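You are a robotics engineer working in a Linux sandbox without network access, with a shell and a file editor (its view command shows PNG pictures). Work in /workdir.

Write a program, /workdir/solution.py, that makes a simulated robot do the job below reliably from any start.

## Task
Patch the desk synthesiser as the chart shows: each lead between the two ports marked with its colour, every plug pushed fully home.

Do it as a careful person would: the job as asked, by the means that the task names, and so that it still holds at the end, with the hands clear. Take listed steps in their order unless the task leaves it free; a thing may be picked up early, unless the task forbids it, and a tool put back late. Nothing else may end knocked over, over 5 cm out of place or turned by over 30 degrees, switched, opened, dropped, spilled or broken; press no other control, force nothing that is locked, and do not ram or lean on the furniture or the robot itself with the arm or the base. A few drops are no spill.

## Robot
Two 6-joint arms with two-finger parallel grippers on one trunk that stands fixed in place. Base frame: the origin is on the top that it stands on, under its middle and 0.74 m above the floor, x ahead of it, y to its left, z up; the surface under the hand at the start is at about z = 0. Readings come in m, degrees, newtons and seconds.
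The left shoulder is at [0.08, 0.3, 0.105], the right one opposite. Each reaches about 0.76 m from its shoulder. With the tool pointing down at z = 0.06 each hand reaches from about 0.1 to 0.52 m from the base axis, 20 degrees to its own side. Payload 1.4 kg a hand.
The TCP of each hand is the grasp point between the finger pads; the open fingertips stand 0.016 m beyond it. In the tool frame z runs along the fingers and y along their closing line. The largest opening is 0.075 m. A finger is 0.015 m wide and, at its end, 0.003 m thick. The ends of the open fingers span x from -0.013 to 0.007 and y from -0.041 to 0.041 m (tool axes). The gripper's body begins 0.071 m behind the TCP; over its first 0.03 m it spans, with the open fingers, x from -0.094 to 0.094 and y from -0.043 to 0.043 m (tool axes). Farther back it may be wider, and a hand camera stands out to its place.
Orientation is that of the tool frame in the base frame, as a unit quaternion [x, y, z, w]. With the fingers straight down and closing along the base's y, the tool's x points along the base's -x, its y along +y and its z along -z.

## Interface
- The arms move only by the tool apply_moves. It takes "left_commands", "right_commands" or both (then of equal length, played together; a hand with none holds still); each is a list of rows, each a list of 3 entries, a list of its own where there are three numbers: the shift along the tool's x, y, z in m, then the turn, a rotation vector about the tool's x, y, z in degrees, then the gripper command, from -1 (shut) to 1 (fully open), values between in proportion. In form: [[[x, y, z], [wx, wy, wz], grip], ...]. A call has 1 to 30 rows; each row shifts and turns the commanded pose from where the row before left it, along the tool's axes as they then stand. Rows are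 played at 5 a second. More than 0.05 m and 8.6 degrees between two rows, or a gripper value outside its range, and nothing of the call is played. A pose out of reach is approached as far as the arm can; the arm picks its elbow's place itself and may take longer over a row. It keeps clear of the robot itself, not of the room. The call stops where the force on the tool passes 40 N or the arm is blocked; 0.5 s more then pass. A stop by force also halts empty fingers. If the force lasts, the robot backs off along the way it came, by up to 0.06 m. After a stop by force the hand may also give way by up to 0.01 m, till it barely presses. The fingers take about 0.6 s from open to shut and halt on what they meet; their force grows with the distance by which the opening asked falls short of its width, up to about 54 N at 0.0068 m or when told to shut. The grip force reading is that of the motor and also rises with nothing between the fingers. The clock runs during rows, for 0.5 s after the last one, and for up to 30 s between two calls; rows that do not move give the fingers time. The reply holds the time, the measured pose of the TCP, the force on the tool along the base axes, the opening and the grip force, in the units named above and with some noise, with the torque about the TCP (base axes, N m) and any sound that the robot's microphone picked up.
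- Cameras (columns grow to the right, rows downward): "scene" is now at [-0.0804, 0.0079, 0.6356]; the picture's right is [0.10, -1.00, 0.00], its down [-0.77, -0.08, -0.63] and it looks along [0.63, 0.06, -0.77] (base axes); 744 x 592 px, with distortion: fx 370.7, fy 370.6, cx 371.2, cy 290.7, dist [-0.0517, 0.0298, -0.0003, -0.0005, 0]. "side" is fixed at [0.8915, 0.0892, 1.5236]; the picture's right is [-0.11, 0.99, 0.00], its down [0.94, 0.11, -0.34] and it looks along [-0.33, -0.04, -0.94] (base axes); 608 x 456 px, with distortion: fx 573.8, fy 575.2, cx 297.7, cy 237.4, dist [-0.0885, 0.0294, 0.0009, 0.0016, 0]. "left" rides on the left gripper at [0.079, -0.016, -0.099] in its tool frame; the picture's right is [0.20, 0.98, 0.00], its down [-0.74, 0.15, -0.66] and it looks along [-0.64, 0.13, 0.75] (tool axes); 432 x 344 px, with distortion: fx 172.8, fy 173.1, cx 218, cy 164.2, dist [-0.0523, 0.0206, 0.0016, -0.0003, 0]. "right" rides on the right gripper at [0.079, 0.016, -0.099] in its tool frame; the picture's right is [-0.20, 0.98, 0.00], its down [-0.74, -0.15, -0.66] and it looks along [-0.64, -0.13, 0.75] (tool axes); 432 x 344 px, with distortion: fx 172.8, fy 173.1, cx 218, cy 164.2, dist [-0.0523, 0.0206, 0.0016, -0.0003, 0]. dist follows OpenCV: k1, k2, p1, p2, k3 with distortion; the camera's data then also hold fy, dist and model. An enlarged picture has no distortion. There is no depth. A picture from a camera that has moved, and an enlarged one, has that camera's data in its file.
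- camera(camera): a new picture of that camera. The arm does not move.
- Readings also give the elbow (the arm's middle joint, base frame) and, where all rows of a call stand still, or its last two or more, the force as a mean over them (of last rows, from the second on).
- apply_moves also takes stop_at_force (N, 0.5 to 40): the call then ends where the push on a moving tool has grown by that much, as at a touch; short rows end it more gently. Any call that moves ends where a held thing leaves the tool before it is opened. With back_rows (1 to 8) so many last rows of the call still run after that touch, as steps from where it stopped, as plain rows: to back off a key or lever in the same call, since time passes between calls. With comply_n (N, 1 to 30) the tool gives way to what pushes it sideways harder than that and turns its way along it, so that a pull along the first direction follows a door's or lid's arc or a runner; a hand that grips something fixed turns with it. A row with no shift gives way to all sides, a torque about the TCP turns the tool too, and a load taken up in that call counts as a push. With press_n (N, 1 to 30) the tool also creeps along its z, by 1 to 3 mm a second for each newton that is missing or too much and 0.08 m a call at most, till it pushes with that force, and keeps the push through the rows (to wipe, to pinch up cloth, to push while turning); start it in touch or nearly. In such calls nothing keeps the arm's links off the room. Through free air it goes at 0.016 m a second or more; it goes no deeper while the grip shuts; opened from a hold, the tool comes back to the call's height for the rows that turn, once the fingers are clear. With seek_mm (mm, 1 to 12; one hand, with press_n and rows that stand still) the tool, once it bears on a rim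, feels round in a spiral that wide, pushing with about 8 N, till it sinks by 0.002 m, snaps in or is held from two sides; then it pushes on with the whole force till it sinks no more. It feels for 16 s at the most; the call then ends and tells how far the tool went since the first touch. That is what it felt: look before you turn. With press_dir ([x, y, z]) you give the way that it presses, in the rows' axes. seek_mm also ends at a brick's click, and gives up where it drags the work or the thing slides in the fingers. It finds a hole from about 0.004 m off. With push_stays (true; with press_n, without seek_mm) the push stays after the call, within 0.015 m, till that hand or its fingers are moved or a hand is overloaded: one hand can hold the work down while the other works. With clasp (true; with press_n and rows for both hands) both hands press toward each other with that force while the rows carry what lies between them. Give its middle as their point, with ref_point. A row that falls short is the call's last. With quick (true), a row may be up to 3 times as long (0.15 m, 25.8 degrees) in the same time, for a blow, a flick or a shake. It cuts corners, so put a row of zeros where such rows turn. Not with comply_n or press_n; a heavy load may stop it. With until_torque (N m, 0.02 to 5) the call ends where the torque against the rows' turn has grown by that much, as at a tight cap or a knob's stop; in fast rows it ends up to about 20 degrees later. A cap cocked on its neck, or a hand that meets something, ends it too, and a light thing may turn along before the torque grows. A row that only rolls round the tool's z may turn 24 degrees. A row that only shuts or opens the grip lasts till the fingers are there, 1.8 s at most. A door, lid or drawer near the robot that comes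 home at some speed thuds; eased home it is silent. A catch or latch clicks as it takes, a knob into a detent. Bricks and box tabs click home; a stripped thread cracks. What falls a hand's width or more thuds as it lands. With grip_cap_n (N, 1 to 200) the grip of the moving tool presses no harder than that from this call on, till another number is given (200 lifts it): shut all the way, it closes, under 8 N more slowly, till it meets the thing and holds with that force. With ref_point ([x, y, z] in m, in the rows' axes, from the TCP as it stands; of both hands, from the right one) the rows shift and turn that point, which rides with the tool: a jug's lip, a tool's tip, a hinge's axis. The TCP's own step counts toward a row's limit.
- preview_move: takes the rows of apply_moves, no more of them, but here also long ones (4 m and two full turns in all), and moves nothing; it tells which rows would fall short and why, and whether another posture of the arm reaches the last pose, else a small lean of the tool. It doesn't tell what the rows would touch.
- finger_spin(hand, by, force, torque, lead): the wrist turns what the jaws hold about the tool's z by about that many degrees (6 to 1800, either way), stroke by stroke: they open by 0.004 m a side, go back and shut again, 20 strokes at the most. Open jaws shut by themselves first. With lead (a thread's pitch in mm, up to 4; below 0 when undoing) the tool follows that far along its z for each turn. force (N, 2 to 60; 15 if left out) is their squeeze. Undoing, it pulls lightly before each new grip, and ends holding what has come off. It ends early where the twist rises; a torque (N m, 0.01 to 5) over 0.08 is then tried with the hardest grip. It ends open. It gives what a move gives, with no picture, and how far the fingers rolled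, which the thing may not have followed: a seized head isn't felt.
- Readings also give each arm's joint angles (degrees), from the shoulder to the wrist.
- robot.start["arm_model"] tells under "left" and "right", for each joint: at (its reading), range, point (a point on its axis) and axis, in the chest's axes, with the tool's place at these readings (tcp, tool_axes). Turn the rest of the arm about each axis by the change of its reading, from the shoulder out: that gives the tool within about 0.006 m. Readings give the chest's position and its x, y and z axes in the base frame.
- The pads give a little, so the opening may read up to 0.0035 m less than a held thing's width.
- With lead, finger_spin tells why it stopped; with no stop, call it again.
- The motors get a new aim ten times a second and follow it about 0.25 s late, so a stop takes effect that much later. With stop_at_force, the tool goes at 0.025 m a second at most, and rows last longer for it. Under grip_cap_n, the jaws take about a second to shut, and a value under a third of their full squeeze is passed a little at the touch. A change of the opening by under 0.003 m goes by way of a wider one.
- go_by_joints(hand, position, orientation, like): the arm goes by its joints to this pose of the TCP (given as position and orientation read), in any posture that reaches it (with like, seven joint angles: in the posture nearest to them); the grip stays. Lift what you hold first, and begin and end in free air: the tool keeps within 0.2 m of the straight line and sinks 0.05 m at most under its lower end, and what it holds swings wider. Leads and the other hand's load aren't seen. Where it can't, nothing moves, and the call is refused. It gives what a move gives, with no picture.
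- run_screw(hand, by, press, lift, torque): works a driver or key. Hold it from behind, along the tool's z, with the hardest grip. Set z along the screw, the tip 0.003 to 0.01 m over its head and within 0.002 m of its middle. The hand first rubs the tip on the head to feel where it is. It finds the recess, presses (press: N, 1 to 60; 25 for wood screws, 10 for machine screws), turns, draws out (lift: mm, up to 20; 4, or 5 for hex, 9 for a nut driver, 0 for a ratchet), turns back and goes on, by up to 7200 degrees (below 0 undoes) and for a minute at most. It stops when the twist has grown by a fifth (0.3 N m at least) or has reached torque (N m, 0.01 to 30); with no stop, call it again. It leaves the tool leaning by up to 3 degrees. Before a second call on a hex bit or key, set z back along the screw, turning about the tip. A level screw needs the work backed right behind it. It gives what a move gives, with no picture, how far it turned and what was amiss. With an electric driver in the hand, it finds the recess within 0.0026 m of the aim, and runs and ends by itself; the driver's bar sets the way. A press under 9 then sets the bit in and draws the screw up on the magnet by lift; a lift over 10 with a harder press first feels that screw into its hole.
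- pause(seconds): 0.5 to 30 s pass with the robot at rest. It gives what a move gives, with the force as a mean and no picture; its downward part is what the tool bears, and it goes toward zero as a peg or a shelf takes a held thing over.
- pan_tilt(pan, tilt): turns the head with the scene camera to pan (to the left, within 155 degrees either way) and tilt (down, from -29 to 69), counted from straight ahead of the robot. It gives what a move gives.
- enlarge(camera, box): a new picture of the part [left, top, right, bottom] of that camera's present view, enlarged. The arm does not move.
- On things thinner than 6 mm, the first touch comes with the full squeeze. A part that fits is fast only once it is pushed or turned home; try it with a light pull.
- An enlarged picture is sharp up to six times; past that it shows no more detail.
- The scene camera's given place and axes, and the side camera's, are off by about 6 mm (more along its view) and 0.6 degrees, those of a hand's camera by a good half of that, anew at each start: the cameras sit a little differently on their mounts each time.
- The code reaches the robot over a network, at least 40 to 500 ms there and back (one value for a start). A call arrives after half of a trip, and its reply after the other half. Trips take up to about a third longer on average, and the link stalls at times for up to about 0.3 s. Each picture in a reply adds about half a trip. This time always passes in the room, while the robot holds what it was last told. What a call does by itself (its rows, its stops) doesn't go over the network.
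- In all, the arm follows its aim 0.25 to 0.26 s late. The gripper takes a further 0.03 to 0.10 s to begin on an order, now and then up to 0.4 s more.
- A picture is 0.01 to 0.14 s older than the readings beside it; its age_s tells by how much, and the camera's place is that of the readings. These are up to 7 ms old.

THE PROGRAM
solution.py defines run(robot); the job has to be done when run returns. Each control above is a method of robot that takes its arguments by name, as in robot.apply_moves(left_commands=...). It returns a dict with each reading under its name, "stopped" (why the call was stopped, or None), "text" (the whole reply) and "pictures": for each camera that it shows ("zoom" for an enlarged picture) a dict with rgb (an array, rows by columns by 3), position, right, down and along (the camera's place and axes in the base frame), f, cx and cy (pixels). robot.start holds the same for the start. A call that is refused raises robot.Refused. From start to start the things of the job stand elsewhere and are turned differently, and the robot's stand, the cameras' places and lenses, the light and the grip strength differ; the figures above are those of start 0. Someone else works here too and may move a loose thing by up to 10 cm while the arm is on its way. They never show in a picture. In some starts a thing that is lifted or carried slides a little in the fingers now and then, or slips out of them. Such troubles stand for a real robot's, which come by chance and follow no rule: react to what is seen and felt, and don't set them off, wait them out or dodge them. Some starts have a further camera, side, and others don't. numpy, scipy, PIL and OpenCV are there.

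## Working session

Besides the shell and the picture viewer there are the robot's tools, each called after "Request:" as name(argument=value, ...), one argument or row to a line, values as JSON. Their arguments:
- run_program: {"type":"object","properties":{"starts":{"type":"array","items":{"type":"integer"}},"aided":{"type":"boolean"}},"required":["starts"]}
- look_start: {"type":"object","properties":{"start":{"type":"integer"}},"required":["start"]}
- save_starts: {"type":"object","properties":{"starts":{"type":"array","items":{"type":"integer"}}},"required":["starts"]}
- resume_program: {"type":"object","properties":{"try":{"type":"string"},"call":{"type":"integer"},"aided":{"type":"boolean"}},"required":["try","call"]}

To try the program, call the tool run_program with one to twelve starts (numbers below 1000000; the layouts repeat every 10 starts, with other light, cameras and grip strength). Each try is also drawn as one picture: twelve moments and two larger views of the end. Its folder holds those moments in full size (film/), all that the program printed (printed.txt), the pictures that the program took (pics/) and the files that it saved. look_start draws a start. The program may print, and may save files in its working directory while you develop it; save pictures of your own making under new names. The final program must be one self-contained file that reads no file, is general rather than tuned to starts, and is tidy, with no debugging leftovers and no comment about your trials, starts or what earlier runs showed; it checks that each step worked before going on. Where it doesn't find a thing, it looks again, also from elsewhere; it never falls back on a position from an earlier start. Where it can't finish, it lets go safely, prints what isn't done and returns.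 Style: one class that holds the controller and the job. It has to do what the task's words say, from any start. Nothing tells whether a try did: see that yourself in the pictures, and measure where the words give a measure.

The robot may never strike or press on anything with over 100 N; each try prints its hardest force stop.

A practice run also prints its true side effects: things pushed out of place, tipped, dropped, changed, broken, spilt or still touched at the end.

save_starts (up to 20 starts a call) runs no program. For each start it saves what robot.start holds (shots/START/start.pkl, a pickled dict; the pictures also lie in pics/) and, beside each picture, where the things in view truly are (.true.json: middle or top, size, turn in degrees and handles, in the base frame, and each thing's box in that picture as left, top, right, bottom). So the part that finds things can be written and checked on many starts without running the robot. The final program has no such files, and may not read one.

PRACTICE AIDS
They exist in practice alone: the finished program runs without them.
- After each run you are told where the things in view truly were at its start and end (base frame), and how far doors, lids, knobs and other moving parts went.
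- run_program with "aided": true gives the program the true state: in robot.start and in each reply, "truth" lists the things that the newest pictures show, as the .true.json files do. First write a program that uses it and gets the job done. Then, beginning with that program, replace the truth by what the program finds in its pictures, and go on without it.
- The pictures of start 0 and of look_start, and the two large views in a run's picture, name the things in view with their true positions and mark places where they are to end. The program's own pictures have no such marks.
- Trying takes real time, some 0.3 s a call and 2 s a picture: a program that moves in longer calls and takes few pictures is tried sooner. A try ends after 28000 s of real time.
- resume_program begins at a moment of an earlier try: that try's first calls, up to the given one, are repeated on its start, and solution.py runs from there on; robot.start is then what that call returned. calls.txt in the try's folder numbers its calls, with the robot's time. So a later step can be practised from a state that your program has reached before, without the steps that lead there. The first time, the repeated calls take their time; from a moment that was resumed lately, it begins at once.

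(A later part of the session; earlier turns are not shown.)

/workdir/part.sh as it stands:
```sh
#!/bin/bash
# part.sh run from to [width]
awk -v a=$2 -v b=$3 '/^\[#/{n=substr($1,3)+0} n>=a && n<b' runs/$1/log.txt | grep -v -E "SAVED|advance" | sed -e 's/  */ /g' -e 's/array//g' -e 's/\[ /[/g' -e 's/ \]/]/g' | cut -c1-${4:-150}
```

Request:
run_program(
  starts=[20,21,22,23,24,25,26,27,28,29],
  aided=true,
)

```text
start 20: the program ran to its end; ended at 1388 s after 1050 calls; force stops 0; side effects: dm lead red a is still touched; picture: runs/032_start20/film.png
truly, at the start (base frame, m): green synthesiser lead middle [0.339, -0.416, 0.003]; green patch plug middle [0.451, -0.425, 0.007], turned 63.0 degrees; green patch plug middle [0.435, -0.47, 0.007], turned -102.0 degrees; red synthesiser lead middle [0.518, -0.301, 0.012]; red patch plug middle [0.494, -0.192, 0.016], turned 136.0 degrees; red patch plug middle [0.542, -0.192, 0.016], turned 34.0 degrees; yellow synthesiser lead middle [0.398, -0.301, 0.012]; yellow patch plug middle [0.374, -0.192, 0.016], turned 134.0 degrees; yellow patch plug middle [0.422, -0.192, 0.016], turned 49.0 degrees; blue synthesiser lead middle [0.518, 0.341, 0.012]; blue patch plug middle [0.542, 0.232, 0.016], turned -33.0 degrees; blue patch plug middle [0.494, 0.232, 0.016], turned -132.0 degrees; white synthesiser lead middle [0.208, 0.456, 0.003]; white patch plug middle [0.283, 0.539, 0.007], turned 102.0 degrees; white patch plug middle [0.311, 0.5, 0.007], turned -30.0 degrees; orange synthesiser lead middle [0.398, 0.341, 0.012]
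truly, at the end (base frame, m): green synthesiser lead middle [0.466, -0.09, 0.103]; green patch plug middle [0.53, -0.096, 0.059], turned 179.0 degrees; green patch plug middle [0.482, -0.038, 0.059], turned 84.0 degrees; red synthesiser lead middle [0.415, 0.048, 0.434]; red patch plug middle [0.448, 0.0, 0.581], turned 75.0 degrees; red patch plug middle [0.427, 0.053, 0.247], turned 73.0 degrees; yellow synthesiser lead middle [0.552, 0.07, 0.155]; yellow patch plug middle [0.578, 0.02, 0.059], turned 56.0 degrees; yellow patch plug middle [0.482, 0.078, 0.059], turned 51.0 degrees; blue synthesiser lead middle [0.579, 0.093, 0.09]; blue patch plug middle [0.53, 0.078, 0.059], turned -28.0 degrees; blue patch plug middle [0.53, 0.136, 0.059], turned -65.0 degrees; white synthesiser lead middle [0.208, 0.456, 0.003]; white patch plug middle [0.283, 0.539, 0.007], turned 102.0 degrees; white patch plug middle [0.311, 0.5, 0.007], turned -30.0 degrees; orange synthesiser lead middle [0.398, 0.341, 0.012]

start 21: the program ran to its end; ended at 1717 s after 1415 calls; force stops 0; side effects: dm lead red b is still touched; dm lead red is still touched; picture: runs/032_start21/film.png
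truly, at the start (base frame, m): green synthesiser lead middle [0.344, -0.442, 0.003]; green patch plug middle [0.454, -0.455, 0.007], turned 47.0 degrees; green patch plug middle [0.439, -0.501, 0.007], turned -85.0 degrees; red synthesiser lead middle [0.522, -0.288, 0.012]; red patch plug middle [0.498, -0.179, 0.016], turned 155.0 degrees; red patch plug middle [0.546, -0.179, 0.016], turned 25.0 degrees; yellow synthesiser lead middle [0.402, -0.288, 0.012]; yellow patch plug middle [0.378, -0.178, 0.016], turned 148.0 degrees; yellow patch plug middle [0.426, -0.178, 0.016], turned 32.0 degrees; blue synthesiser lead middle [0.523, 0.355, 0.012]; blue patch plug middle [0.547, 0.245, 0.016], turned -25.0 degrees; blue patch plug middle [0.499, 0.245, 0.016], turned -149.0 degrees; white synthesiser lead middle [0.342, 0.575, 0.003]; white patch plug middle [0.449, 0.543, 0.007], turned 38.0 degrees; white patch plug middle [0.426, 0.501, 0.007], turned -95.0 degrees; orange synthesiser lead middle [0.403, 0.355, 0.012]
truly, at the end (base frame, m): green synthesiser lead middle [0.572, -0.022, 0.103]; green patch plug middle [0.5, -0.031, 0.059], turned 53.0 degrees; green patch plug middle [0.564, -0.07, 0.059], turned -151.0 degrees; red synthesiser lead middle [0.492, -0.044, 0.432]; red patch plug middle [0.491, -0.028, 0.245], turned 4.0 degrees; red patch plug middle [0.538, -0.083, 0.579], turned 63.0 degrees; yellow synthesiser lead middle [0.5, 0.057, 0.143]; yellow patch plug middle [0.462, 0.079, 0.059], turned 11.0 degrees; yellow patch plug middle [0.571, 0.055, 0.059], turned 63.0 degrees; blue synthesiser lead middle [0.545, 0.118, 0.082]; blue patch plug middle [0.507, 0.094, 0.059], turned -52.0 degrees; blue patch plug middle [0.488, 0.149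, 0.059], turned -67.0 degrees; white synthesiser lead middle [0.342, 0.575, 0.003]; white patch plug middle [0.449, 0.543, 0.007], turned 38.0 degrees; white patch plug middle [0.426, 0.501, 0.007], turned -95.0 degrees; orange synthesiser lead middle [0.403, 0.355, 0.012]

start 22: the program ran to its end; ended at 1488 s after 1065 calls; force stops 0; side effects: none; picture: runs/032_start22/film.png
truly, at the start (base frame, m): green synthesiser lead middle [0.222, -0.467, 0.003]; green patch plug middle [0.334, -0.466, 0.007], turned 54.0 degrees; green patch plug middle [0.324, -0.513, 0.007], turned -78.0 degrees; red synthesiser lead middle [0.518, -0.301, 0.012]; red patch plug middle [0.494, -0.192, 0.016], turned 155.0 degrees; red patch plug middle [0.542, -0.192, 0.016], turned 25.0 degrees; yellow synthesiser lead middle [0.398, -0.301, 0.012]; yellow patch plug middle [0.374, -0.192, 0.016], turned 148.0 degrees; yellow patch plug middle [0.422, -0.192, 0.016], turned 32.0 degrees; blue synthesiser lead middle [0.518, 0.341, 0.012]; blue patch plug middle [0.542, 0.232, 0.016], turned -24.0 degrees; blue patch plug middle [0.494, 0.232, 0.016], turned -149.0 degrees; white synthesiser lead middle [0.29, 0.57, 0.003]; white patch plug middle [0.401, 0.562, 0.007], turned 50.0 degrees; white patch plug middle [0.388, 0.516, 0.007], turned -82.0 degrees; orange synthesiser lead middle [0.398, 0.341, 0.012]
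truly, at the end (base frame, m): green synthesiser lead middle [0.4, -0.07, 0.155]; green patch plug middle [0.451, -0.096, 0.059], turned -158.0 degrees; green patch plug middle [0.403, -0.038, 0.059], turned 73.0 degrees; red synthesiser lead middle [0.473, 0.041, 0.109]; red patch plug middle [0.499, -0.038, 0.059], turned 80.0 degrees; red patch plug middle [0.403, 0.02, 0.059], turned 76.0 degrees; yellow synthesiser lead middle [0.481, 0.081, 0.143]; yellow patch plug middle [0.499, 0.02, 0.06], turned 88.0 degrees; yellow patch plug middle [0.403, 0.078, 0.059], turned 42.0 degrees; blue synthesiser lead middle [0.477, 0.086, 0.155]; blue patch plug middle [0.451, 0.078, 0.059], turned -39.0 degrees; blue patch plug middle [0.451, 0.136, 0.059], turned -69.0 degrees; white synthesiser lead middle [0.439, 0.09, 0.11]; white patch plug middle [0.499, 0.136, 0.059], turned -87.0 degrees; white patch plug middle [0.451, 0.02, 0.06], turned -20.0 degrees; orange synthesiser lead middle [0.463, 0.024, 0.133]
All leads are patched.

start 23: the program ran to its end; ended at 1827 s after 1180 calls; force stops 0; side effects: none; picture: runs/032_start23/film.png
truly, at the start (base frame, m): green synthesiser lead middle [0.221, -0.539, 0.003]; green patch plug middle [0.299, -0.46, 0.007], turned 100.0 degrees; green patch plug middle [0.325, -0.5, 0.007], turned -32.0 degrees; red synthesiser lead middle [0.518, -0.301, 0.012]; red patch plug middle [0.494, -0.192, 0.016], turned 155.0 degrees; red patch plug middle [0.542, -0.192, 0.016], turned 25.0 degrees; yellow synthesiser lead middle [0.398, -0.301, 0.012]; yellow patch plug middle [0.374, -0.192, 0.016], turned 148.0 degrees; yellow patch plug middle [0.422, -0.192, 0.016], turned 32.0 degrees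; blue synthesiser lead middle [0.518, 0.341, 0.012]; blue patch plug middle [0.542, 0.232, 0.016], turned -24.0 degrees; blue patch plug middle [0.494, 0.232, 0.016], turned -149.0 degrees; white synthesiser lead middle [0.095, 0.46, 0.003]; white patch plug middle [0.194, 0.514, 0.007], turned 82.0 degrees; orange synthesiser lead middle [0.398, 0.341, 0.012]; orange patch plug middle [0.422, 0.232, 0.016], turned -32.0 degrees
truly, at the end (base frame, m): green synthesiser lead middle [0.401, -0.087, 0.088]; green patch plug middle [0.403, -0.038, 0.059], turned 53.0 degrees; green patch plug middle [0.451, -0.096, 0.059], turned 81.0 degrees; red synthesiser lead middle [0.488, 0.035, 0.118]; red patch plug middle [0.499, -0.038, 0.059], turned 76.0 degrees; red patch plug middle [0.403, 0.02, 0.059], turned 79.0 degrees; yellow synthesiser lead middle [0.483, 0.082, 0.134]; yellow patch plug middle [0.499, 0.02, 0.059], turned 56.0 degrees; yellow patch plug middle [0.403, 0.078, 0.059], turned 42.0 degrees; blue synthesiser lead middle [0.502, 0.093, 0.083]; blue patch plug middle [0.451, 0.078, 0.059], turned -24.0 degrees; blue patch plug middle [0.451, 0.136, 0.059], turned -71.0 degrees; white synthesiser lead middle [0.432, 0.091, 0.099]; white patch plug middle [0.499, 0.136, 0.059], turned -138.0 degrees; white patch plug middle [0.451, 0.02, 0.059], turned -17.0 degrees; orange synthesiser lead middle [0.463, 0.023, 0.133]
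All leads are patched.

start 24: the program ran to its end; ended at 1594 s after 1094 calls; force stops 0; side effects: none; picture: runs/032_start24/film.png
truly, at the start (base frame, m): green synthesiser lead middle [0.163, -0.514, 0.003]; green patch plug middle [0.258, -0.456, 0.007], turned 86.0 degrees; green patch plug middle [0.274, -0.501, 0.007], turned -46.0 degrees; red synthesiser lead middle [0.518, -0.301, 0.012]; red patch plug middle [0.494, -0.192, 0.016], turned 155.0 degrees; red patch plug middle [0.542, -0.192, 0.016], turned 25.0 degrees; yellow synthesiser lead middle [0.398, -0.301, 0.012]; yellow patch plug middle [0.374, -0.192, 0.016], turned 148.0 degrees; yellow patch plug middle [0.422, -0.192, 0.016], turned 32.0 degrees; blue synthesiser lead middle [0.518, 0.341, 0.012]; blue patch plug middle [0.542, 0.232, 0.016], turned -24.0 degrees; blue patch plug middle [0.494, 0.232, 0.016], turned -149.0 degrees; white synthesiser lead middle [0.291, 0.515, 0.003]; white patch plug middle [0.402, 0.505, 0.007], turned 49.0 degrees; white patch plug middle [0.388, 0.459, 0.007], turned -84.0 degrees; orange synthesiser lead middle [0.398, 0.341, 0.012]
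truly, at the end (base frame, m): green synthesiser lead middle [0.396, -0.088, 0.093]; green patch plug middle [0.403, -0.038, 0.059], turned 57.0 degrees; green patch plug middle [0.451, -0.096, 0.059], turned 78.0 degrees; red synthesiser lead middle [0.476, 0.031, 0.14]; red patch plug middle [0.499, -0.038, 0.059], turned 88.0 degrees; red patch plug middle [0.403, 0.02, 0.059], turned 80.0 degrees; yellow synthesiser lead middle [0.477, 0.077, 0.148]; yellow patch plug middle [0.499, 0.02, 0.059], turned 93.0 degrees; yellow patch plug middle [0.403, 0.078, 0.059], turned 40.0 degrees; blue synthesiser lead middle [0.475, 0.085, 0.155]; blue patch plug middle [0.451, 0.078, 0.059], turned -43.0 degrees; blue patch plug middle [0.451, 0.136, 0.059], turned -69.0 degrees; white synthesiser lead middle [0.441, 0.083, 0.133]; white patch plug middle [0.451, 0.02, 0.059], turned -53.0 degrees; white patch plug middle [0.499, 0.136, 0.06], turned 175.0 degrees; orange synthesiser lead middle [0.459, 0.023, 0.136]
All leads are patched.

start 25: the program ran to its end; ended at 1514 s after 1091 calls; force stops 0; side effects: dm lead blue a is still touched; dm lead blue is still touched; picture: runs/032_start25/film.png
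truly, at the start (base frame, m): green synthesiser lead middle [0.14, -0.508, 0.003]; green patch plug middle [0.247, -0.541, 0.007], turned 37.0 degrees; green patch plug middle [0.223, -0.583, 0.007], turned -95.0 degrees; red synthesiser lead middle [0.518, -0.401, 0.012]; red patch plug middle [0.494, -0.292, 0.016], turned 155.0 degrees; red patch plug middle [0.542, -0.292, 0.016], turned 25.0 degrees; yellow synthesiser lead middle [0.398, -0.401, 0.012]; yellow patch plug middle [0.374, -0.292, 0.016], turned 148.0 degrees; yellow patch plug middle [0.422, -0.292, 0.016], turned 32.0 degrees; blue synthesiser lead middle [0.518, 0.241, 0.012]; blue patch plug middle [0.542, 0.132, 0.016], turned -24.0 degrees; blue patch plug middle [0.494, 0.132, 0.016], turned -149.0 degrees; white synthesiser lead middle [0.306, 0.388, 0.003]; white patch plug middle [0.416, 0.404, 0.007], turned 63.0 degrees; white patch plug middle [0.413, 0.356, 0.007], turned -70.0 degrees; orange synthesiser lead middle [0.398, 0.241, 0.012]
truly, at the end (base frame, m): green synthesiser lead middle [0.14, -0.508, 0.003]; green patch plug middle [0.247, -0.541, 0.007], turned 37.0 degrees; green patch plug middle [0.223, -0.583, 0.007], turned -95.0 degrees; red synthesiser lead middle [0.518, -0.401, 0.012]; red patch plug middle [0.495, -0.292, 0.016], turned 34.0 degrees; red patch plug middle [0.542, -0.292, 0.016], turned 37.0 degrees; yellow synthesiser lead middle [0.397, -0.404, 0.012]; yellow patch plug middle [0.374, -0.292, 0.016], turned 162.0 degrees; yellow patch plug middle [0.432, -0.297, 0.016], turned 126.0 degrees; blue synthesiser lead middle [0.523, 0.019, 0.155]; blue patch plug middle [0.503, -0.017, 0.11], turned -44.0 degrees; blue patch plug middle [0.482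, 0.036, 0.059], turned -93.0 degrees; white synthesiser lead middle [0.306, 0.388, 0.003]; white patch plug middle [0.416, 0.404, 0.007], turned 63.0 degrees; white patch plug middle [0.413, 0.356, 0.007], turned -70.0 degrees; orange synthesiser lead middle [0.398, 0.241, 0.012]

start 26: the program ran to its end; ended at 1516 s after 1218 calls; force stops 0; side effects: none; picture: runs/032_start26/film.png
truly, at the start (base frame, m): green synthesiser lead middle [0.288, -0.491, 0.003]; green patch plug middle [0.377, -0.423, 0.007], turned 91.0 degrees; green patch plug middle [0.397, -0.467, 0.007], turned -41.0 degrees; red synthesiser lead middle [0.518, -0.301, 0.012]; red patch plug middle [0.494, -0.192, 0.016], turned 155.0 degrees; red patch plug middle [0.542, -0.192, 0.016], turned 25.0 degrees; yellow synthesiser lead middle [0.398, -0.301, 0.012]; yellow patch plug middle [0.374, -0.192, 0.016], turned 148.0 degrees; yellow patch plug middle [0.422, -0.192, 0.016], turned 32.0 degrees; blue synthesiser lead middle [0.518, 0.341, 0.012]; blue patch plug middle [0.542, 0.232, 0.016], turned -24.0 degrees; blue patch plug middle [0.494, 0.232, 0.016], turned -149.0 degrees; white synthesiser lead middle [0.167, 0.545, 0.003]; white patch plug middle [0.276, 0.523, 0.007], turned 43.0 degrees; white patch plug middle [0.257, 0.479, 0.007], turned -90.0 degrees; orange synthesiser lead middle [0.398, 0.341, 0.012]
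truly, at the end (base frame, m): green synthesiser lead middle [0.398, -0.092, 0.088]; green patch plug middle [0.403, -0.038, 0.059], turned 57.0 degrees; green patch plug middle [0.451, -0.096, 0.059], turned 78.0 degrees; red synthesiser lead middle [0.473, 0.039, 0.134]; red patch plug middle [0.499, -0.038, 0.059], turned 75.0 degrees; red patch plug middle [0.403, 0.02, 0.06], turned 83.0 degrees; yellow synthesiser lead middle [0.481, 0.077, 0.146]; yellow patch plug middle [0.499, 0.02, 0.059], turned 59.0 degrees; yellow patch plug middle [0.403, 0.078, 0.059], turned 47.0 degrees; blue synthesiser lead middle [0.411, 0.105, 0.088]; blue patch plug middle [0.451, 0.136, 0.059], turned -52.0 degrees; blue patch plug middle [0.451, 0.078, 0.059], turned -41.0 degrees; white synthesiser lead middle [0.438, 0.078, 0.129]; white patch plug middle [0.499, 0.136, 0.059], turned -77.0 degrees; white patch plug middle [0.451, 0.02, 0.059], turned -12.0 degrees; orange synthesiser lead middle [0.461, 0.025, 0.135]
All leads are patched.

start 27: the program ran to its end; ended at 1983 s after 1244 calls; force stops 0; side effects: none; picture: runs/032_start27/film.png
truly, at the start (base frame, m): green synthesiser lead middle [0.321, -0.559, 0.003]; green patch plug middle [0.393, -0.474, 0.007], turned 123.0 degrees; green patch plug middle [0.422, -0.512, 0.007], turned 122.0 degrees; red synthesiser lead middle [0.518, -0.301, 0.012]; red patch plug middle [0.494, -0.192, 0.016], turned 155.0 degrees; red patch plug middle [0.542, -0.192, 0.016], turned 25.0 degrees; yellow synthesiser lead middle [0.398, -0.301, 0.012]; yellow patch plug middle [0.374, -0.192, 0.016], turned 148.0 degrees; yellow patch plug middle [0.422, -0.192, 0.016], turned 32.0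 degrees; blue synthesiser lead middle [0.518, 0.341, 0.012]; blue patch plug middle [0.542, 0.232, 0.016], turned -24.0 degrees; blue patch plug middle [0.494, 0.232, 0.016], turned -149.0 degrees; white synthesiser lead middle [0.33, 0.541, 0.003]; white patch plug middle [0.442, 0.538, 0.007], turned 53.0 degrees; white patch plug middle [0.431, 0.491, 0.007], turned -79.0 degrees; orange synthesiser lead middle [0.398, 0.341, 0.012]
truly, at the end (base frame, m): green synthesiser lead middle [0.455, -0.016, 0.116]; green patch plug middle [0.451, -0.096, 0.059], turned 69.0 degrees; green patch plug middle [0.403, -0.038, 0.059], turned 76.0 degrees; red synthesiser lead middle [0.464, 0.017, 0.133]; red patch plug middle [0.499, -0.038, 0.059], turned 74.0 degrees; red patch plug middle [0.403, 0.02, 0.059], turned 85.0 degrees; yellow synthesiser lead middle [0.468, 0.087, 0.128]; yellow patch plug middle [0.499, 0.02, 0.059], turned 90.0 degrees; yellow patch plug middle [0.403, 0.078, 0.059], turned 47.0 degrees; blue synthesiser lead middle [0.485, 0.083, 0.148]; blue patch plug middle [0.451, 0.078, 0.059], turned -46.0 degrees; blue patch plug middle [0.451, 0.136, 0.059], turned -64.0 degrees; white synthesiser lead middle [0.459, 0.064, 0.146]; white patch plug middle [0.451, 0.02, 0.059], turned -46.0 degrees; white patch plug middle [0.499, 0.136, 0.06], turned 172.0 degrees; orange synthesiser lead middle [0.464, 0.026, 0.135]
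All leads are patched.

start 28: the program ran to its end; ended at 1724 s after 1052 calls; force stops 0; side effects: none; picture: runs/032_start28/film.png
truly, at the start (base frame, m): green synthesiser lead middle [0.251, -0.436, 0.003]; green patch plug middle [0.363, -0.441, 0.007], turned 51.0 degrees; green patch plug middle [0.35, -0.488, 0.007], turned -81.0 degrees; red synthesiser lead middle [0.518, -0.301, 0.012]; red patch plug middle [0.494, -0.192, 0.016], turned 155.0 degrees; red patch plug middle [0.542, -0.192, 0.016], turned 25.0 degrees; yellow synthesiser lead middle [0.398, -0.301, 0.012]; yellow patch plug middle [0.374, -0.192, 0.016], turned 148.0 degrees; yellow patch plug middle [0.422, -0.192, 0.016], turned 32.0 degrees; blue synthesiser lead middle [0.518, 0.341, 0.012]; blue patch plug middle [0.542, 0.232, 0.016], turned -24.0 degrees; blue patch plug middle [0.494, 0.232, 0.016], turned -149.0 degrees; white synthesiser lead middle [0.307, 0.547, 0.003]; white patch plug middle [0.418, 0.537, 0.007], turned 49.0 degrees; white patch plug middle [0.403, 0.491, 0.007], turned -83.0 degrees; orange synthesiser lead middle [0.398, 0.341, 0.012]
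truly, at the end (base frame, m): green synthesiser lead middle [0.402, -0.071, 0.156]; green patch plug middle [0.451, -0.096, 0.059], turned -154.0 degrees; green patch plug middle [0.403, -0.038, 0.059], turned 70.0 degrees; red synthesiser lead middle [0.47, 0.033, 0.143]; red patch plug middle [0.499, -0.038, 0.059], turned 81.0 degrees; red patch plug middle [0.403, 0.02, 0.059], turned 88.0 degrees; yellow synthesiser lead middle [0.478, 0.077, 0.149]; yellow patch plug middle [0.499, 0.02, 0.059], turned 55.0 degrees; yellow patch plug middle [0.403, 0.078, 0.059], turned 50.0 degrees; blue synthesiser lead middle [0.465, 0.095, 0.163]; blue patch plug middle [0.451, 0.078, 0.06], turned -40.0 degrees; blue patch plug middle [0.451, 0.136, 0.059], turned -69.0 degrees; white synthesiser lead middle [0.442, 0.087, 0.147]; white patch plug middle [0.499, 0.136, 0.059], turned -88.0 degrees; white patch plug middle [0.451, 0.02, 0.06], turned -19.0 degrees; orange synthesiser lead middle [0.436, 0.012, 0.113]
All leads are patched.

start 29: the program ran to its end; ended at 1426 s after 1076 calls; force stops 0; side effects: none; picture: runs/032_start29/film.png
truly, at the start (base frame, m): green synthesiser lead middle [0.348, -0.496, 0.003]; green patch plug middle [0.443, -0.437, 0.007], turned 86.0 degrees; green patch plug middle [0.459, -0.482, 0.007], turned -46.0 degrees; red synthesiser lead middle [0.518, -0.301, 0.012]; red patch plug middle [0.494, -0.192, 0.016], turned 155.0 degrees; red patch plug middle [0.542, -0.192, 0.016], turned 25.0 degrees; yellow synthesiser lead middle [0.398, -0.301, 0.012]; yellow patch plug middle [0.374, -0.192, 0.016], turned 148.0 degrees; yellow patch plug middle [0.422, -0.192, 0.016], turned 32.0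 degrees; blue synthesiser lead middle [0.518, 0.341, 0.012]; blue patch plug middle [0.542, 0.232, 0.016], turned -24.0 degrees; blue patch plug middle [0.494, 0.232, 0.016], turned -149.0 degrees; white synthesiser lead middle [0.142, 0.507, 0.003]; white patch plug middle [0.253, 0.497, 0.007], turned 49.0 degrees; white patch plug middle [0.239, 0.452, 0.007], turned -83.0 degrees; orange synthesiser lead middle [0.398, 0.341, 0.012]
truly, at the end (base frame, m): green synthesiser lead middle [0.388, -0.085, 0.11]; green patch plug middle [0.451, -0.096, 0.06], turned -163.0 degrees; green patch plug middle [0.403, -0.038, 0.06], turned 77.0 degrees; red synthesiser lead middle [0.471, 0.038, 0.137]; red patch plug middle [0.499, -0.038, 0.059], turned 81.0 degrees; red patch plug middle [0.403, 0.02, 0.059], turned 86.0 degrees; yellow synthesiser lead middle [0.473, 0.077, 0.152]; yellow patch plug middle [0.499, 0.02, 0.059], turned 88.0 degrees; yellow patch plug middle [0.403, 0.078, 0.059], turned 55.0 degrees; blue synthesiser lead middle [0.408, 0.108, 0.087]; blue patch plug middle [0.451, 0.136, 0.059], turned -69.0 degrees; blue patch plug middle [0.451, 0.078, 0.059], turned -5.0 degrees; white synthesiser lead middle [0.438, 0.088, 0.138]; white patch plug middle [0.499, 0.136, 0.059], turned -84.0 degrees; white patch plug middle [0.451, 0.02, 0.059], turned -10.0 degrees; orange synthesiser lead middle [0.438, 0.013, 0.115]
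All leads are patched.
```

```bash
cd /workdir && python3 lg.py 032
```

```text
start20 t 1388 r 3309 
  blue 48T 64C 84Er3 108R (F3 12.5 .33) 116El13 158T 173El10 
  green 226T 238C 257H 263C 300El3 349Er1 
  yellow 424T 437C 470Er8 527El9 
  red 584T 597C 628El6 <666 ['stopped in row 17 (left hand): the arm was blocked; the commanded pos> 666!left arm fell short: stopped in row 17 (left hand): the arm was blocked; the commanded <669 ['heard: pop']> (T6 21.0 .00) 673C 736!notstill 741C 804!notstill 809C 872!notstill 878Er5 882M[79,1.],0.1 <884 ['right hand out of reach, approached as far as the arm can: row 3 (row> 885!right arm fell short: out of reach 891Er0 915R 934C 992!notstill 996C 1049!notstill RuntimeError: enough
start21 t 1717 r 4352 
  blue 47T 63C 87Er3 132R (F3 -2.0 .00) 140C 161Er3 165M[70,6.],18.9 186R (F3 11.8 .69) 194El13 236T 250El10 295stir 
  green 344T 355C 371H 377C 412El12 443R 464El3 507Er1 
  yellow 554T 567C 607Er0 630R (F0 12.5 .57) 647El12 669R 683El9 732T 751El8 <776 ['stopped in row 4 (left hand): the arm was blocked; the commanded pose> 776!left arm fell short: stopped in row 4 (left hand): the arm was blocked; the commanded  (F8 2.0 .47) 796T 808!left arm fell short: stopped in row 4 (left hand): the arm was blocked; the commanded  (F8 3.3 .51) 828T 843!left arm fell short: stopped in row 5 (left hand): the arm was blocked; the commanded  (F8 8.5 .54) 863T 880El8 885stir 917stir 964!noentry 976El14 1003R 1018El8 1065stir 1112!noentry 1122El14 1146R 1161El8 1195stir 1225!noentry 1237El14 1284stir 1316R 1330El8 
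  red 1377T 1390C <1413 ["left hand out of reach, approached as far as the arm can: row 1 (row> 1414!left arm fell short: out of reach RuntimeError: enough
start22 t 1467 r 3492 
  blue 48T 64C 94Er4 122R 136Er10 174El13 
  green 220T 231C 247H 253C 277El3 322Er1 
  yellow 379T 393C 413Er8 462El9 
  red 508T 521C 545El6 608Er5 
  white 672T 686C 707Er2 734R 756Er7 808R (F7 1.5 .39) 843El14 884T (T7 1.7 .42) 
  orange 920T 933C 954El12 1008Er2 (T10 -0.5 .21) (T13 -0.5 .28) (T7 1.3 .44) all [#1065 t1481 r3536]
start23 t 1801 r 4393 
  blue 47T 60C 87Er3 121R (F3 12.0 .44) 129El13 181T 196El10 
  green 244T 258C 282El3 <306 ['stopped in row 5 (left hand): the arm was blocked; the commanded pose> 306!left arm fell short: stopped in row 5 (left hand): the arm was blocked; the commanded  (F3 9.8 .58) 324Er1 366T <395 ['the right upper arm leant on something, up to 13 N']> 
  yellow 403T 416C 472Er8 528El9 
  red 578T 591C 619El6 <670 ['heard: snap', 'stopped in row 5 (left hand): the arm was blocked; the> 670!left arm fell short: stopped in row 5 (left hand): the arm was blocked; the commanded  (F6 -0.5 .56) 688Er5 
  white 740T 755C 783Er2 805R 828Er7 <862 ['stopped in row 4 (right hand): the arm was blocked; the commanded pos> 862!right arm fell short: stopped in row 4 (right hand): the arm was blocked; the commande (F7 10.5 .48) 880El14 907R <908 ["left hand out of reach, approached as far as the arm can: row 1 (row > 909!left arm fell short: out of reach (F7 11.0 .52) (F14 22.2 .53) 927T 945El14 950stir 993T 
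  orange 1034T 1047C 1074El12 1124Er2 all [#1180 t1817 r4440]
start24 t 1571 r 3760 
  blue 48T 61C 88Er4 110R 124Er10 154El13 
  green 211T 225C 265El3 307Er1 
  yellow 354T 367C 391Er8 417R (F8 7.5 .59) 434El9 487T 506Er8 511stir 
  red 557T 570C 601El6 <627 ['stopped in row 4 (left hand): the arm was blocked; the commanded pose> 627!left arm fell short: stopped in row 4 (left hand): the arm was blocked; the commanded  (F6 2.8 .56) 645Er5 694T <720 ['the right upper arm leant on something, up to 12 N']> 
  white 732T 743C 758H 764C 792Er2 819R 841Er7 886El14 922R 
  orange 958T 971C 992El12 1035Er2 all [#1094 t1586 r3800]
start25 t 1513 r 3841 
  blue 51T 67C 91Er3 113R (F3 -2.0 .00) 121C 141Er3 145M[76,9.],21.9 178R (F3 13.2 .26) 186El13 234T 249El10 290stir 329!noentry 336El9 359R 369El10 416stir 443!noentry 450El9 472R 482El10 518stir 552!noentry 559El9 591R 602El10 644stir 685!noentry 692El9 720R 730El10 762stir 807!noentry 814El9 855R 865El10 900stir 943!noentry 950El9 1002R 1012El10 1053stir 1090!noentry RuntimeError: enough
start26 t 1498 r 3713 
  blue 47T 60C 81Er4 102R 116Er10 171El13 210stir 
  green 259T 273C 327El3 <351 ['stopped in row 5 (left hand): the arm was blocked; the commanded pose> 351!left arm fell short: stopped in row 5 (left hand): the arm was blocked; the commanded  (F3 10.8 .52) 369Er1 411T 
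  yellow 449T 462C 486Er8 532El9 
  red 594T 607C 630El6 675stir 735!left arm fell short: stopped in row 4 (left hand): the arm was blocked; the commanded  (F6 2.8 .52) 753Er5 805T (T6 1.3 .46) 
  white 840T 854C 898Er0 917R 941Er7 984El14 
  orange 1035T 1048C 1096El12 1162Er2 (T6 1.3 .53) all [#1218 t1511 r3751]
start27 t 1954 r 4857 
  blue 46T 62C 89Er4 124R 137Er10 171El13 
  green 237T 252C 273El3 <297 ['heard: snap', 'stopped in row 4 (left hand): the arm was blocked; the> 297!left arm fell short: stopped in row 4 (left hand): the arm was blocked; the commanded  (F3 0.0 .54) 315Er1 
  yellow 364T 378C 402Er8 443El9 
  red 522T 526!notake 549T 562C 589El6 649!left arm fell short: stopped in row 5 (left hand): the arm was blocked; the commanded  (F6 -0.2 .57) 667Er5 
  white 714T 727C 759H 765C 805Er2 826R 848Er7 900El14 946stir 987!noentry 999El12 1021R 1037El14 
  orange 1107T 1120C 1148El12 1192Er2 all [#1244 t1970 r4897]
start28 t 1693 r 3872 
  blue 47T 60C 83Er4 130R 144Er10 181El13 
  green 228T 241C 257H 263C 293El3 <351 ['heard: snap', 'stopped in row 5 (left hand): the arm was blocked; the> 351!left arm fell short: stopped in row 5 (left hand): the arm was blocked; the commanded  (F3 -0.2 .62) 369Er1 
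  yellow 417T 430C 450Er8 492El9 
  red 543T 556C 579El6 614!left arm fell short: stopped in row 4 (left hand): the arm was blocked; the commanded  (F6 -0.2 .55) 632Er5 
  white 677T 691C 747Er2 784R 808Er7 868El14 
  orange 911T 924C 951El12 998Er2 all [#1052 t1713 r3927]
start29 t 1407 r 3264 
  blue 50T 63C 84Er3 106R (F3 10.8 .49) 114El13 164T 181El10 
  green 233T 244C 259H 265C 292El3 <320 ['stopped in row 5 (left hand): the arm was blocked; the commanded pose> 320!left arm fell short: stopped in row 5 (left hand): the arm was blocked; the commanded  (F3 6.5 .57) 338Er1 395T (T3 1.5 .58) 
  yellow 432T 445C 469Er8 493R 522El9 
  red 578T 591C 618El6 642!left arm fell short: stopped in row 4 (left hand): the arm was blocked; the commanded  (F6 7.0 .55) 660Er5 711T 
  white 747T 762C 790Er2 811R 834Er7 881El14 
  orange 928T 941C 979El12 1022Er2 (T3 1.3 .59) all [#1076 t1420 r3307]
```

```bash
cd /workdir && ./part.sh 032_start20 640 675 200; echo; ./part.sh 032_start23 296 310 200
```

```text
[#645 t887 r2058] push left [0.4107 0.0209 0.0561]
 bear 646 1 tip [411.2 21.1 -9.4] F [-0.8, 0.4, 1.8]
 bear 647 2 tip [411.1 21.3 -11.1] F [-0.6, 0.8, 3.2]
 bear 648 3.5 tip [410.8 21.3 -12.9] F [1.1, -0.8, 3.8]
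 bear 649 5 tip [410.4 21.5 -18.2] F [-0.2, 0.0, 3.8]
 bear 650 7 tip [410.1 21.9 -20.6] F [-1.9, 1.9, 8.9]
 bear 651 9 tip [409.1 21.4 -24.2] F [0.4, 0.0, 10.2]
 TEXT 652 ['heard: snap']
 bear 652 11 tip [407.3 21.8 -33.3] F [-0.6, 1.4, 9.9]
 bear 653 0 tip [410.3 19.4 -29.1] F [-1.9, 1.2, 3.7]
[#653 t901 r2097] let_go left
 fingers 654 (np.float64(0.024),) 0.0238 0.0
 glide 655 l z 106 lag [0.1 -0.6 -0.8 0.7 -0.3 0.] F [-0.6, 0.9, -4.2] free
[#655 t904 r2103] rise left
 glide 656 l z 132 lag [0.1 -0.9 -0.6 0.9 -0.3 0.1] F [0.5, 1.1, -2.0] free
 glide 658 l z 168 lag [0.3 -0.7 -0.6 0.6 -0.4 0.1] F [0.7, 0.1, -3.0] free
 glide 660 l z 202 lag [0.2 -0.6 -1. 0.9 -0.2 0.] F [-1.0, 0.0, -2.9] free
 glide 662 l z 242 lag [0.2 0.2 -1. 0.8 -0.2 0.] F [-3.3, 3.1, -3.6] free
 glide 664 l z 271 lag [0.3 0.3 -1. 0.9 -0.3 0.1] F [0.4, -0.2, -1.0] free
 TEXT 666 ['stopped in row 17 (left hand): the arm was blocked; the commanded pose is now the measured one']
[#666 t915 r2134] SETBACK the left arm fell short: stopped in row 17 (left hand): the arm was blocked; the commanded pose is now the measured one
[#667 t915 r2136] let_go left
 fingers 668 (np.float64(0.024),) 0.0239 1.6
 TEXT 669 ['heard: pop']
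 travel 669 left [0. -12. 82. 70. 0. 0.] span 0.000 open 0.0235
 reg 671 0 [0. 0. 0.]
 gauge 671 red 6 True h 21.0 sc 0.00 [([0.619, -0.009, 0.058], 48)]
[#671 t922 r2154] hang right [0.4 0.012 0.25]
[#673 t934 r2178] catch left red@None ax [-0. -0. -1.] port None [0.4 0.012 0.25]
 travel 674 left [-1. 1. 68. 84. -69. 80.] span 0.000 open 0.0701
 seek [676, 677] True [-5. 36. 18.] [0. 0. -1.] [([0.389, 0.046, 0.272], 3)]
 glide 678 l z 286 lag [0.3 3.7 -5.3 10.2 -4.3 5.8] F [-4.0, 0.1, -3.2] free
 hanging [679, 680] c [0.395 0.0467 0.2695] ax [0.06 0.01 -1.] tilt 4 dr [1.1 -1.1 2.6] sc 0.40 0.79 [([0.389, 0.046, 0.272], 3)] off [-14. 48. 0.]
 glide 681 l z 287 lag [0.1 2.6 -3.7 7.4 -4.6 4.] F [-2.2, 1.2, -2.1] free
 steer 682 [-13.6 -6.7 -0.6] moved [-0.4 -7.8 0.5] lag [0.1 2.6 -3.9 8.3 -4.7 4.9] F [-5.0, 0.6, -3.8]
 steer 683 [-13.2 1.1 -1.] moved [0.3 0.7 -0.] lag [-0.1 2.6 -3.9 8.3 -4.6 5.] F [-2.5, 1.0, -2.5]
 hanging [684, 685] c [0.3971 0.048 0.271] ax [0.06 0.01 -1.] tilt 3 dr [0.6 -1.2 1.] sc 0.71 0.78 [([0.389, 0.047, 0.271], 4)] off [-13. -3. -1.]
 steer 686 [-11.9 1.7 -1.1] moved [-1.2 -2.2 -0.6] lag [0.3 3.2 -4.9 9.2 -4.9 5.6] F [-2.8, 0.8, -2.9]
 steer 687 [-10.7 3.9 -0.5] moved [0.8 1.3 0.7] lag [0.5 2.7 -4. 8.3 -4.6 5.] F [-4.0, 0.1, -2.8]
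 hanging [688, 689] c [0.3967 0.048 0.2713] ax [0.06 0.01 -1.] tilt 3 dr [0.9 -0.9 1.] sc 0.68 0.77 [([0.389, 0.047, 0.271], 4)] off [-12. -4. -1.]
 steer 690 [-11.7 2.5 -1.] moved [0.4 0.4 -0.1] lag [0.6 2.8 -4.1 8.4 -4.6 4.9] F [-3.7, -0.7, -2.7]
 steer 691 [-12.1 2.1 -0.9] moved [2.1 0.7 0.7] lag [0.4 2.6 -4. 8.8 -4.4 5.4] F [1.5, -0.1, 0.6]
 hanging [692, 693] c [0.3968 0.048 0.2711] ax [0.06 0.01 -1.] tilt 4 dr [1. -0.8 1.2] sc 0.64 0.78 [([0.389, 0.047, 0.271], 4)] off [-15. -3. -2.]
 steer 694 [-14. 1.3 -1.5] moved [-0.7 -0.6 -1.5] lag [0.3 2.5 -4.1 8.5 -4.3 4.8] F [-2.1, -0.6, -1.3]
 steer 695 [-13.3 1.9 -0.] moved [-0.4 -0.5 0.1] lag [0.4 2.6 -4.2 8.6 -4.4 5.] F [1.8, 0.6, 1.9]
 hanging [696, 697] c [0.3962 0.0479 0.2716] ax [0.06 0.02 -1.] tilt 4 dr [0.7 -1.7 0.8] sc 0.65 0.79 [([0.389, 0.047, 0.271], 4)] off [-14. -4. -0.]
 steer 698 [-13.8 2.3 -0.] moved [0. 0. 0.] lag [0.3 2.4 -3.8 8.4 -4.3 4.9] F [0.8, 0.6, 1.5]
 steer 699 [-13.8 2.3 -0.] moved [0.1 0.3 0.1] lag [0.3 2.4 -3.8 8.4 -4.3 4.8] F [5.7, -0.8, 4.1]
 hanging [700, 701] c [0.3961 0.0479 0.2716] ax [0.06 0.02 -1.] tilt 4 dr [1. -1.5 1.1] sc 0.63 0.77 [([0.389, 0.047, 0.271], 4)] off [-14. -3. 0.]
 steer 702 [-13.7 2. 0.2] moved [-0.5 -0.6 -0.5] lag [0.3 2.5 -4.2 8.6 -4.4 4.9] F [1.0, -0.2, 0.8]
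 steer 703 [-13.2 2.6 0.7] moved [0.3 0.6 -0.1] lag [0.3 2.5 -4.2 8.6 -4.3 4.9] F [-0.9, -0.4, -1.2]
 hanging [704, 705] c [0.3962 0.0479 0.2716] ax [0.06 0.02 -1.] tilt 4 dr [0.7 -1.5 0.7] sc 0.66 0.78 [([0.389, 0.047, 0.271], 4)] off [-14. -3. 0.]
 steer 706 [-13.6 2. 0.4] moved [0.5 0.8 0.1] lag [0.1 2.4 -3.9 8.4 -4.3 4.8] F [0.5, 0.5, 0.0]
 steer 707 [-14.1 1.2 0.3] moved [-0.1 -0.4 -2.4] lag [-0.1 2.4 -4.5 8.7 -4.3 5.] F [3.8, 0.2, 2.6]
 hanging [708, 709] c [0.3964 0.0478 0.2714] ax [0.06 0.02 -1.] tilt 3 dr [1. -1.2 1.1] sc 0.68 0.80 [([0.389, 0.047, 0.271], 4)] off [-14. -3. 3.]
 steer 710 [-13.5 1.6 3.] moved [-0.9 -1.4 -0.] lag [-0. 2.6 -4.8 8.9 -4.3 5.2] F [-2.7, -0.5, -1.8]
 steer 711 [-12.6 3. 3.] moved [-0.8 -1.1 0.1] lag [0.3 2.6 -4.8 8.9 -4.3 5.2] F [0.7, -0.1, 0.8]
 hanging [712, 713] c [0.396 0.0477 0.2718] ax [0.06 0.02 -1.] tilt 3 dr [0.7 -1.9 0.7] sc 0.70 0.80 [([0.389, 0.047, 0.271], 4)] off [-13. -5. 3.]
 steer 714 [-12.5 4. 2.8] moved [0.5 0.7 0.2] lag [0.4 2.4 -4.5 8.8 -4.3 5.1] F [-0.5, -1.3, -1.4]
 steer 715 [-13. 3.3 2.6] moved [0.1 0.9 -0.4] lag [0.4 2.5 -4.7 8.8 -4.4 5.] F [-0.3, 0.3, -2.1]
 hanging [716, 717] c [0.3966 0.0478 0.2713] ax [0.06 0.02 -1.] tilt 3 dr [1. -0.6 1.1] sc 0.70 0.79 [([0.389, 0.047, 0.271], 4)] off [-13. -4. 3.]
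 steer 718 [-12.2 2.4 2.8] moved [0.1 0.1 0.2] lag [0.6 2.8 -4.8 8.8 -4.5 5.1] F [-1.6, -0.7, -1.4]
 steer 719 [-12.3 2.3 2.6] moved [0.3 0.2 2.1] lag [0.6 2.7 -4.4 8.6 -4.4 5.] F [-4.2, -0.9, -2.4]
 hanging [720, 721] c [0.3969 0.0479 0.2711] ax [0.06 0.02 -1.] tilt 3 dr [0.9 -0.9 0.9] sc 0.69 0.77 [([0.389, 0.047, 0.271], 4)] off [-13. -4. 0.]
 steer 722 [-12.3 2.2 0.1] moved [0.5 0.5 0.1] lag [0.5 2.7 -4.3 8.5 -4.4 4.8] F [-1.3, -0.5, -2.1]
 steer 723 [-12.8 1.7 -0.] moved [0. 0. 0.] lag [0.5 2.7 -4.3 8.5 -4.4 4.8] F [-0.8, 0.2, -1.9]
 hanging [724, 725] c [0.3969 0.0479 0.271] ax [0.06 0.02 -1.] tilt 4 dr [0.9 -0.7 1.] sc 0.69 0.78 [([0.389, 0.047, 0.271], 4)] off [-14. -3. -0.]
 steer 726 [-12.9 1.7 0.] moved [0.2 0.2 0.2] lag [0.4 2.6 -4.1 8.4 -4.4 4.8] F [-1.3, -0.7, -1.4]
 steer 727 [-13.1 1.5 -0.2] moved [0. 0. 0.] lag [0.4 2.6 -4.1 8.4 -4.4 4.8] F [-1.7, -0.7, -1.9]
 hanging [728, 729] c [0.3969 0.0479 0.271] ax [0.06 0.02 -1.] tilt 4 dr [1. -0.6 1.2] sc 0.67 0.78 [([0.389, 0.047, 0.271], 4)] off [-14. -3. -0.]
 steer 730 [-13. 1.5 -0.] moved [-0.3 -0.4 -0.1] lag [0.4 2.7 -4.4 8.6 -4.5 4.9] F [2.5, 0.0, 2.7]
 steer 731 [-12.7 1.9 0.1] moved [-0. -0. -0.1] lag [0.4 2.8 -4.4 8.7 -4.5 4.9] F [1.4, -0.8, 2.9]
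 hanging [732, 733] c [0.3966 0.0479 0.2712] ax [0.06 0.02 -1.] tilt 4 dr [0.9 -0.9 1.] sc 0.65 0.78 [([0.389, 0.047, 0.271], 4)] off [-14. -3. 0.]
 steer 734 [-13.1 1.9 0.3] moved [0.1 0. -0.1] lag [0.4 2.6 -4.3 8.6 -4.4 4.8] F [0.5, 0.4, 0.1]
 steer 735 [-13.2 1.9 0.4] moved [0. 0. 0.] lag [0.3 2.6 -4.3 8.6 -4.4 4.8] F [-0.1, -0.8, -0.1]
 glide 736 l z 288 lag [1.1 5. -6.3 13.5 -4.2 10.1] F [4.3, 1.7, 3.2] free

[#298 t545 r1043] push left [0.3901 -0.0323 0.0555]
 bear 299 1 tip [390.9 -33.2 -8.7] F [1.6, -1.7, 2.1]
 bear 300 2 tip [389.7 -34.1 -9.6] F [1.5, -1.6, 2.8]
 bear 301 3.5 tip [389.2 -34.1 -10.9] F [3.6, -2.3, 3.2]
 bear 302 5 tip [389.2 -33.6 -12.5] F [1.3, -0.8, 4.7]
 bear 303 7 tip [388.3 -33.3 -17.] F [2.1, -2.7, 4.6]
 bear 304 9 tip [387.2 -33.8 -21.4] F [-0.2, 0.4, 7.9]
 bear 305 11 tip [386.9 -32.3 -23.9] F [-2.9, 1.8, 10.9]
 TEXT 306 ['stopped in row 5 (left hand): the arm was blocked; the commanded pose is now the measured one']
[#306 t561 r1073] SETBACK the left arm fell short: stopped in row 5 (left hand): the arm was blocked; the commanded pose is now the measured one
[#307 t561 r1074] let_go left
 fingers 308 (np.float64(0.024),) 0.0239 0.1
 glide 309 l z 109 lag [-0. -1. -0.7 -0.1 0.2 -0.1] F [0.3, 1.4, -1.9] free
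[#309 t564 r1079] rise left
 glide 310 l z 131 lag [0.1 -0.8 -0.9 0. 0.2 -0.] F [0.6, 0.9, -3.1] free
 glide 312 l z 165 lag [0. -1. -0.7 -0.3 0.3 0.1] F [0.5, 0.8, -2.0] free
 glide 314 l z 200 lag [0. -1.1 -0.6 -0.5 0.2 0.2] F [-1.3, 1.9, -4.9] free
 glide 316 l z 242 lag [-0.2 -0.4 -0.3 -0.5 0.4 0.1] F [-2.4, 2.8, -4.5] free
 glide 318 l z 268 lag [-0.1 -0.4 -0.1 -0.6 0.5 0.] F [-1.7, 1.5, -2.1] free
 travel 320 left [0. -12. 82. 70. 0. 0.] span 0.000 open 0.0239
 reg 322 19 [-0.1 0.1 -0.2]
 gauge 322 green 3 False h 9.8 sc 0.58 [([0.403, -0.038, 0.069], 0)]
```

```bash
cd /workdir && ls runs/032_start20/snaps | tr '\n' ' '; sed -n 664,670p runs/032_start20/calls.txt | cut -c1-400; cat sn.py pc.py; python3 pc.py 3 500x400 032_start20:657,661,663,665,667,670
```

```text
0077_catch.jpg 0101_enter.jpg 0113_let_go.jpg 0133_enter.jpg 0156_let_go.jpg 0196_enter.jpg 0219_let_go.jpg 0255_catch.jpg 0263_hand_over.jpg 0293_catch.jpg 0324_enter.jpg 0346_let_go.jpg 0390_enter.jpg 0417_let_go.jpg 0463_catch.jpg 0501_enter.jpg 0524_let_go.jpg 0555_enter.jpg 0577_let_go.jpg 0621_catch.jpg 0645_enter.jpg 0667_setback.jpg 0670_let_go.jpg 0737_setback.jpg 0740_let_go.jpg 0805_setback.jpg 0808_let_go.jpg 0873_setback.jpg 0876_let_go.jpg 0883_moved.jpg 0886_setback.jpg 0889_let_go.jpg 0909_enter.jpg 0993_setback.jpg 0996_let_go.jpg 1050_setback.jpg 664 910.2 s apply_moves
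665 910.2 s enlarge
666 915.0 s apply_moves
667 915.0 s enlarge
668 916.1 s apply_moves
669 922.2 s apply_moves
670 922.2 s enlarge
"""sn.py cols WxH run:key ... (key: substring, or -N for the last N)"""
import sys,glob,tools,cv2
cols,size=sys.argv[1:3]; size=tuple(map(int,size.split('x'))); ims=[]
for a in sys.argv[3:]:
    run,_,keys=a.partition(':')
    for d in sorted(glob.glob(f'runs/{run}' if '_' in run else f'runs/{run}_*')):
        fs=sorted(glob.glob(d+'/snaps/*'))
        fs=fs[int(keys):] if keys.startswith('-') else [f for f in fs if any(k in f.split('/')[-1] for k in keys.split(','))]
        for f in fs:
            im=cv2.resize(cv2.imread(f)[80:,50:-50],size,interpolation=3); cv2.putText(im,d.split('start')[-1]+':'+f.split('/')[-1][:-4].lstrip('0'),(2,13),0,.45,(0,255,255)); ims.append(im)
tools.mont(ims,'tmp/o.png',int(cols))
"""pc.py cols WxH run:call,call,... or run:from-to : the program's own pictures by call number"""
import sys,glob,tools,cv2,re
cols,size=sys.argv[1:3]; size=tuple(map(int,size.split('x'))); ims=[]
for a in sys.argv[3:]:
    run,keys=a.split(':')
    calls=[int(l.split()[0]) for l in open(f'runs/{run}/calls.txt') if 'enlarge' in l]
    fs=sorted(glob.glob(f'runs/{run}/pics/*zoom.png'),key=lambda f:int(f.split('/')[-1].split('_')[0]))
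    m=dict(zip(calls[::-1],fs[::-1]))
    for k in keys.split(','):
        lo,hi=(map(int,k.split('-')) if '-' in k else (int(k),int(k)))
        for c in range(lo,hi+1):
            if c in m:
                im=cv2.resize(cv2.imread(m[c]),size,interpolation=3); cv2.putText(im,run.split('start')[-1]+':%d'%c,(2,13),0,.5,(0,255,255)); ims.append(im)
tools.mont(ims,'tmp/o.png',int(cols))
```

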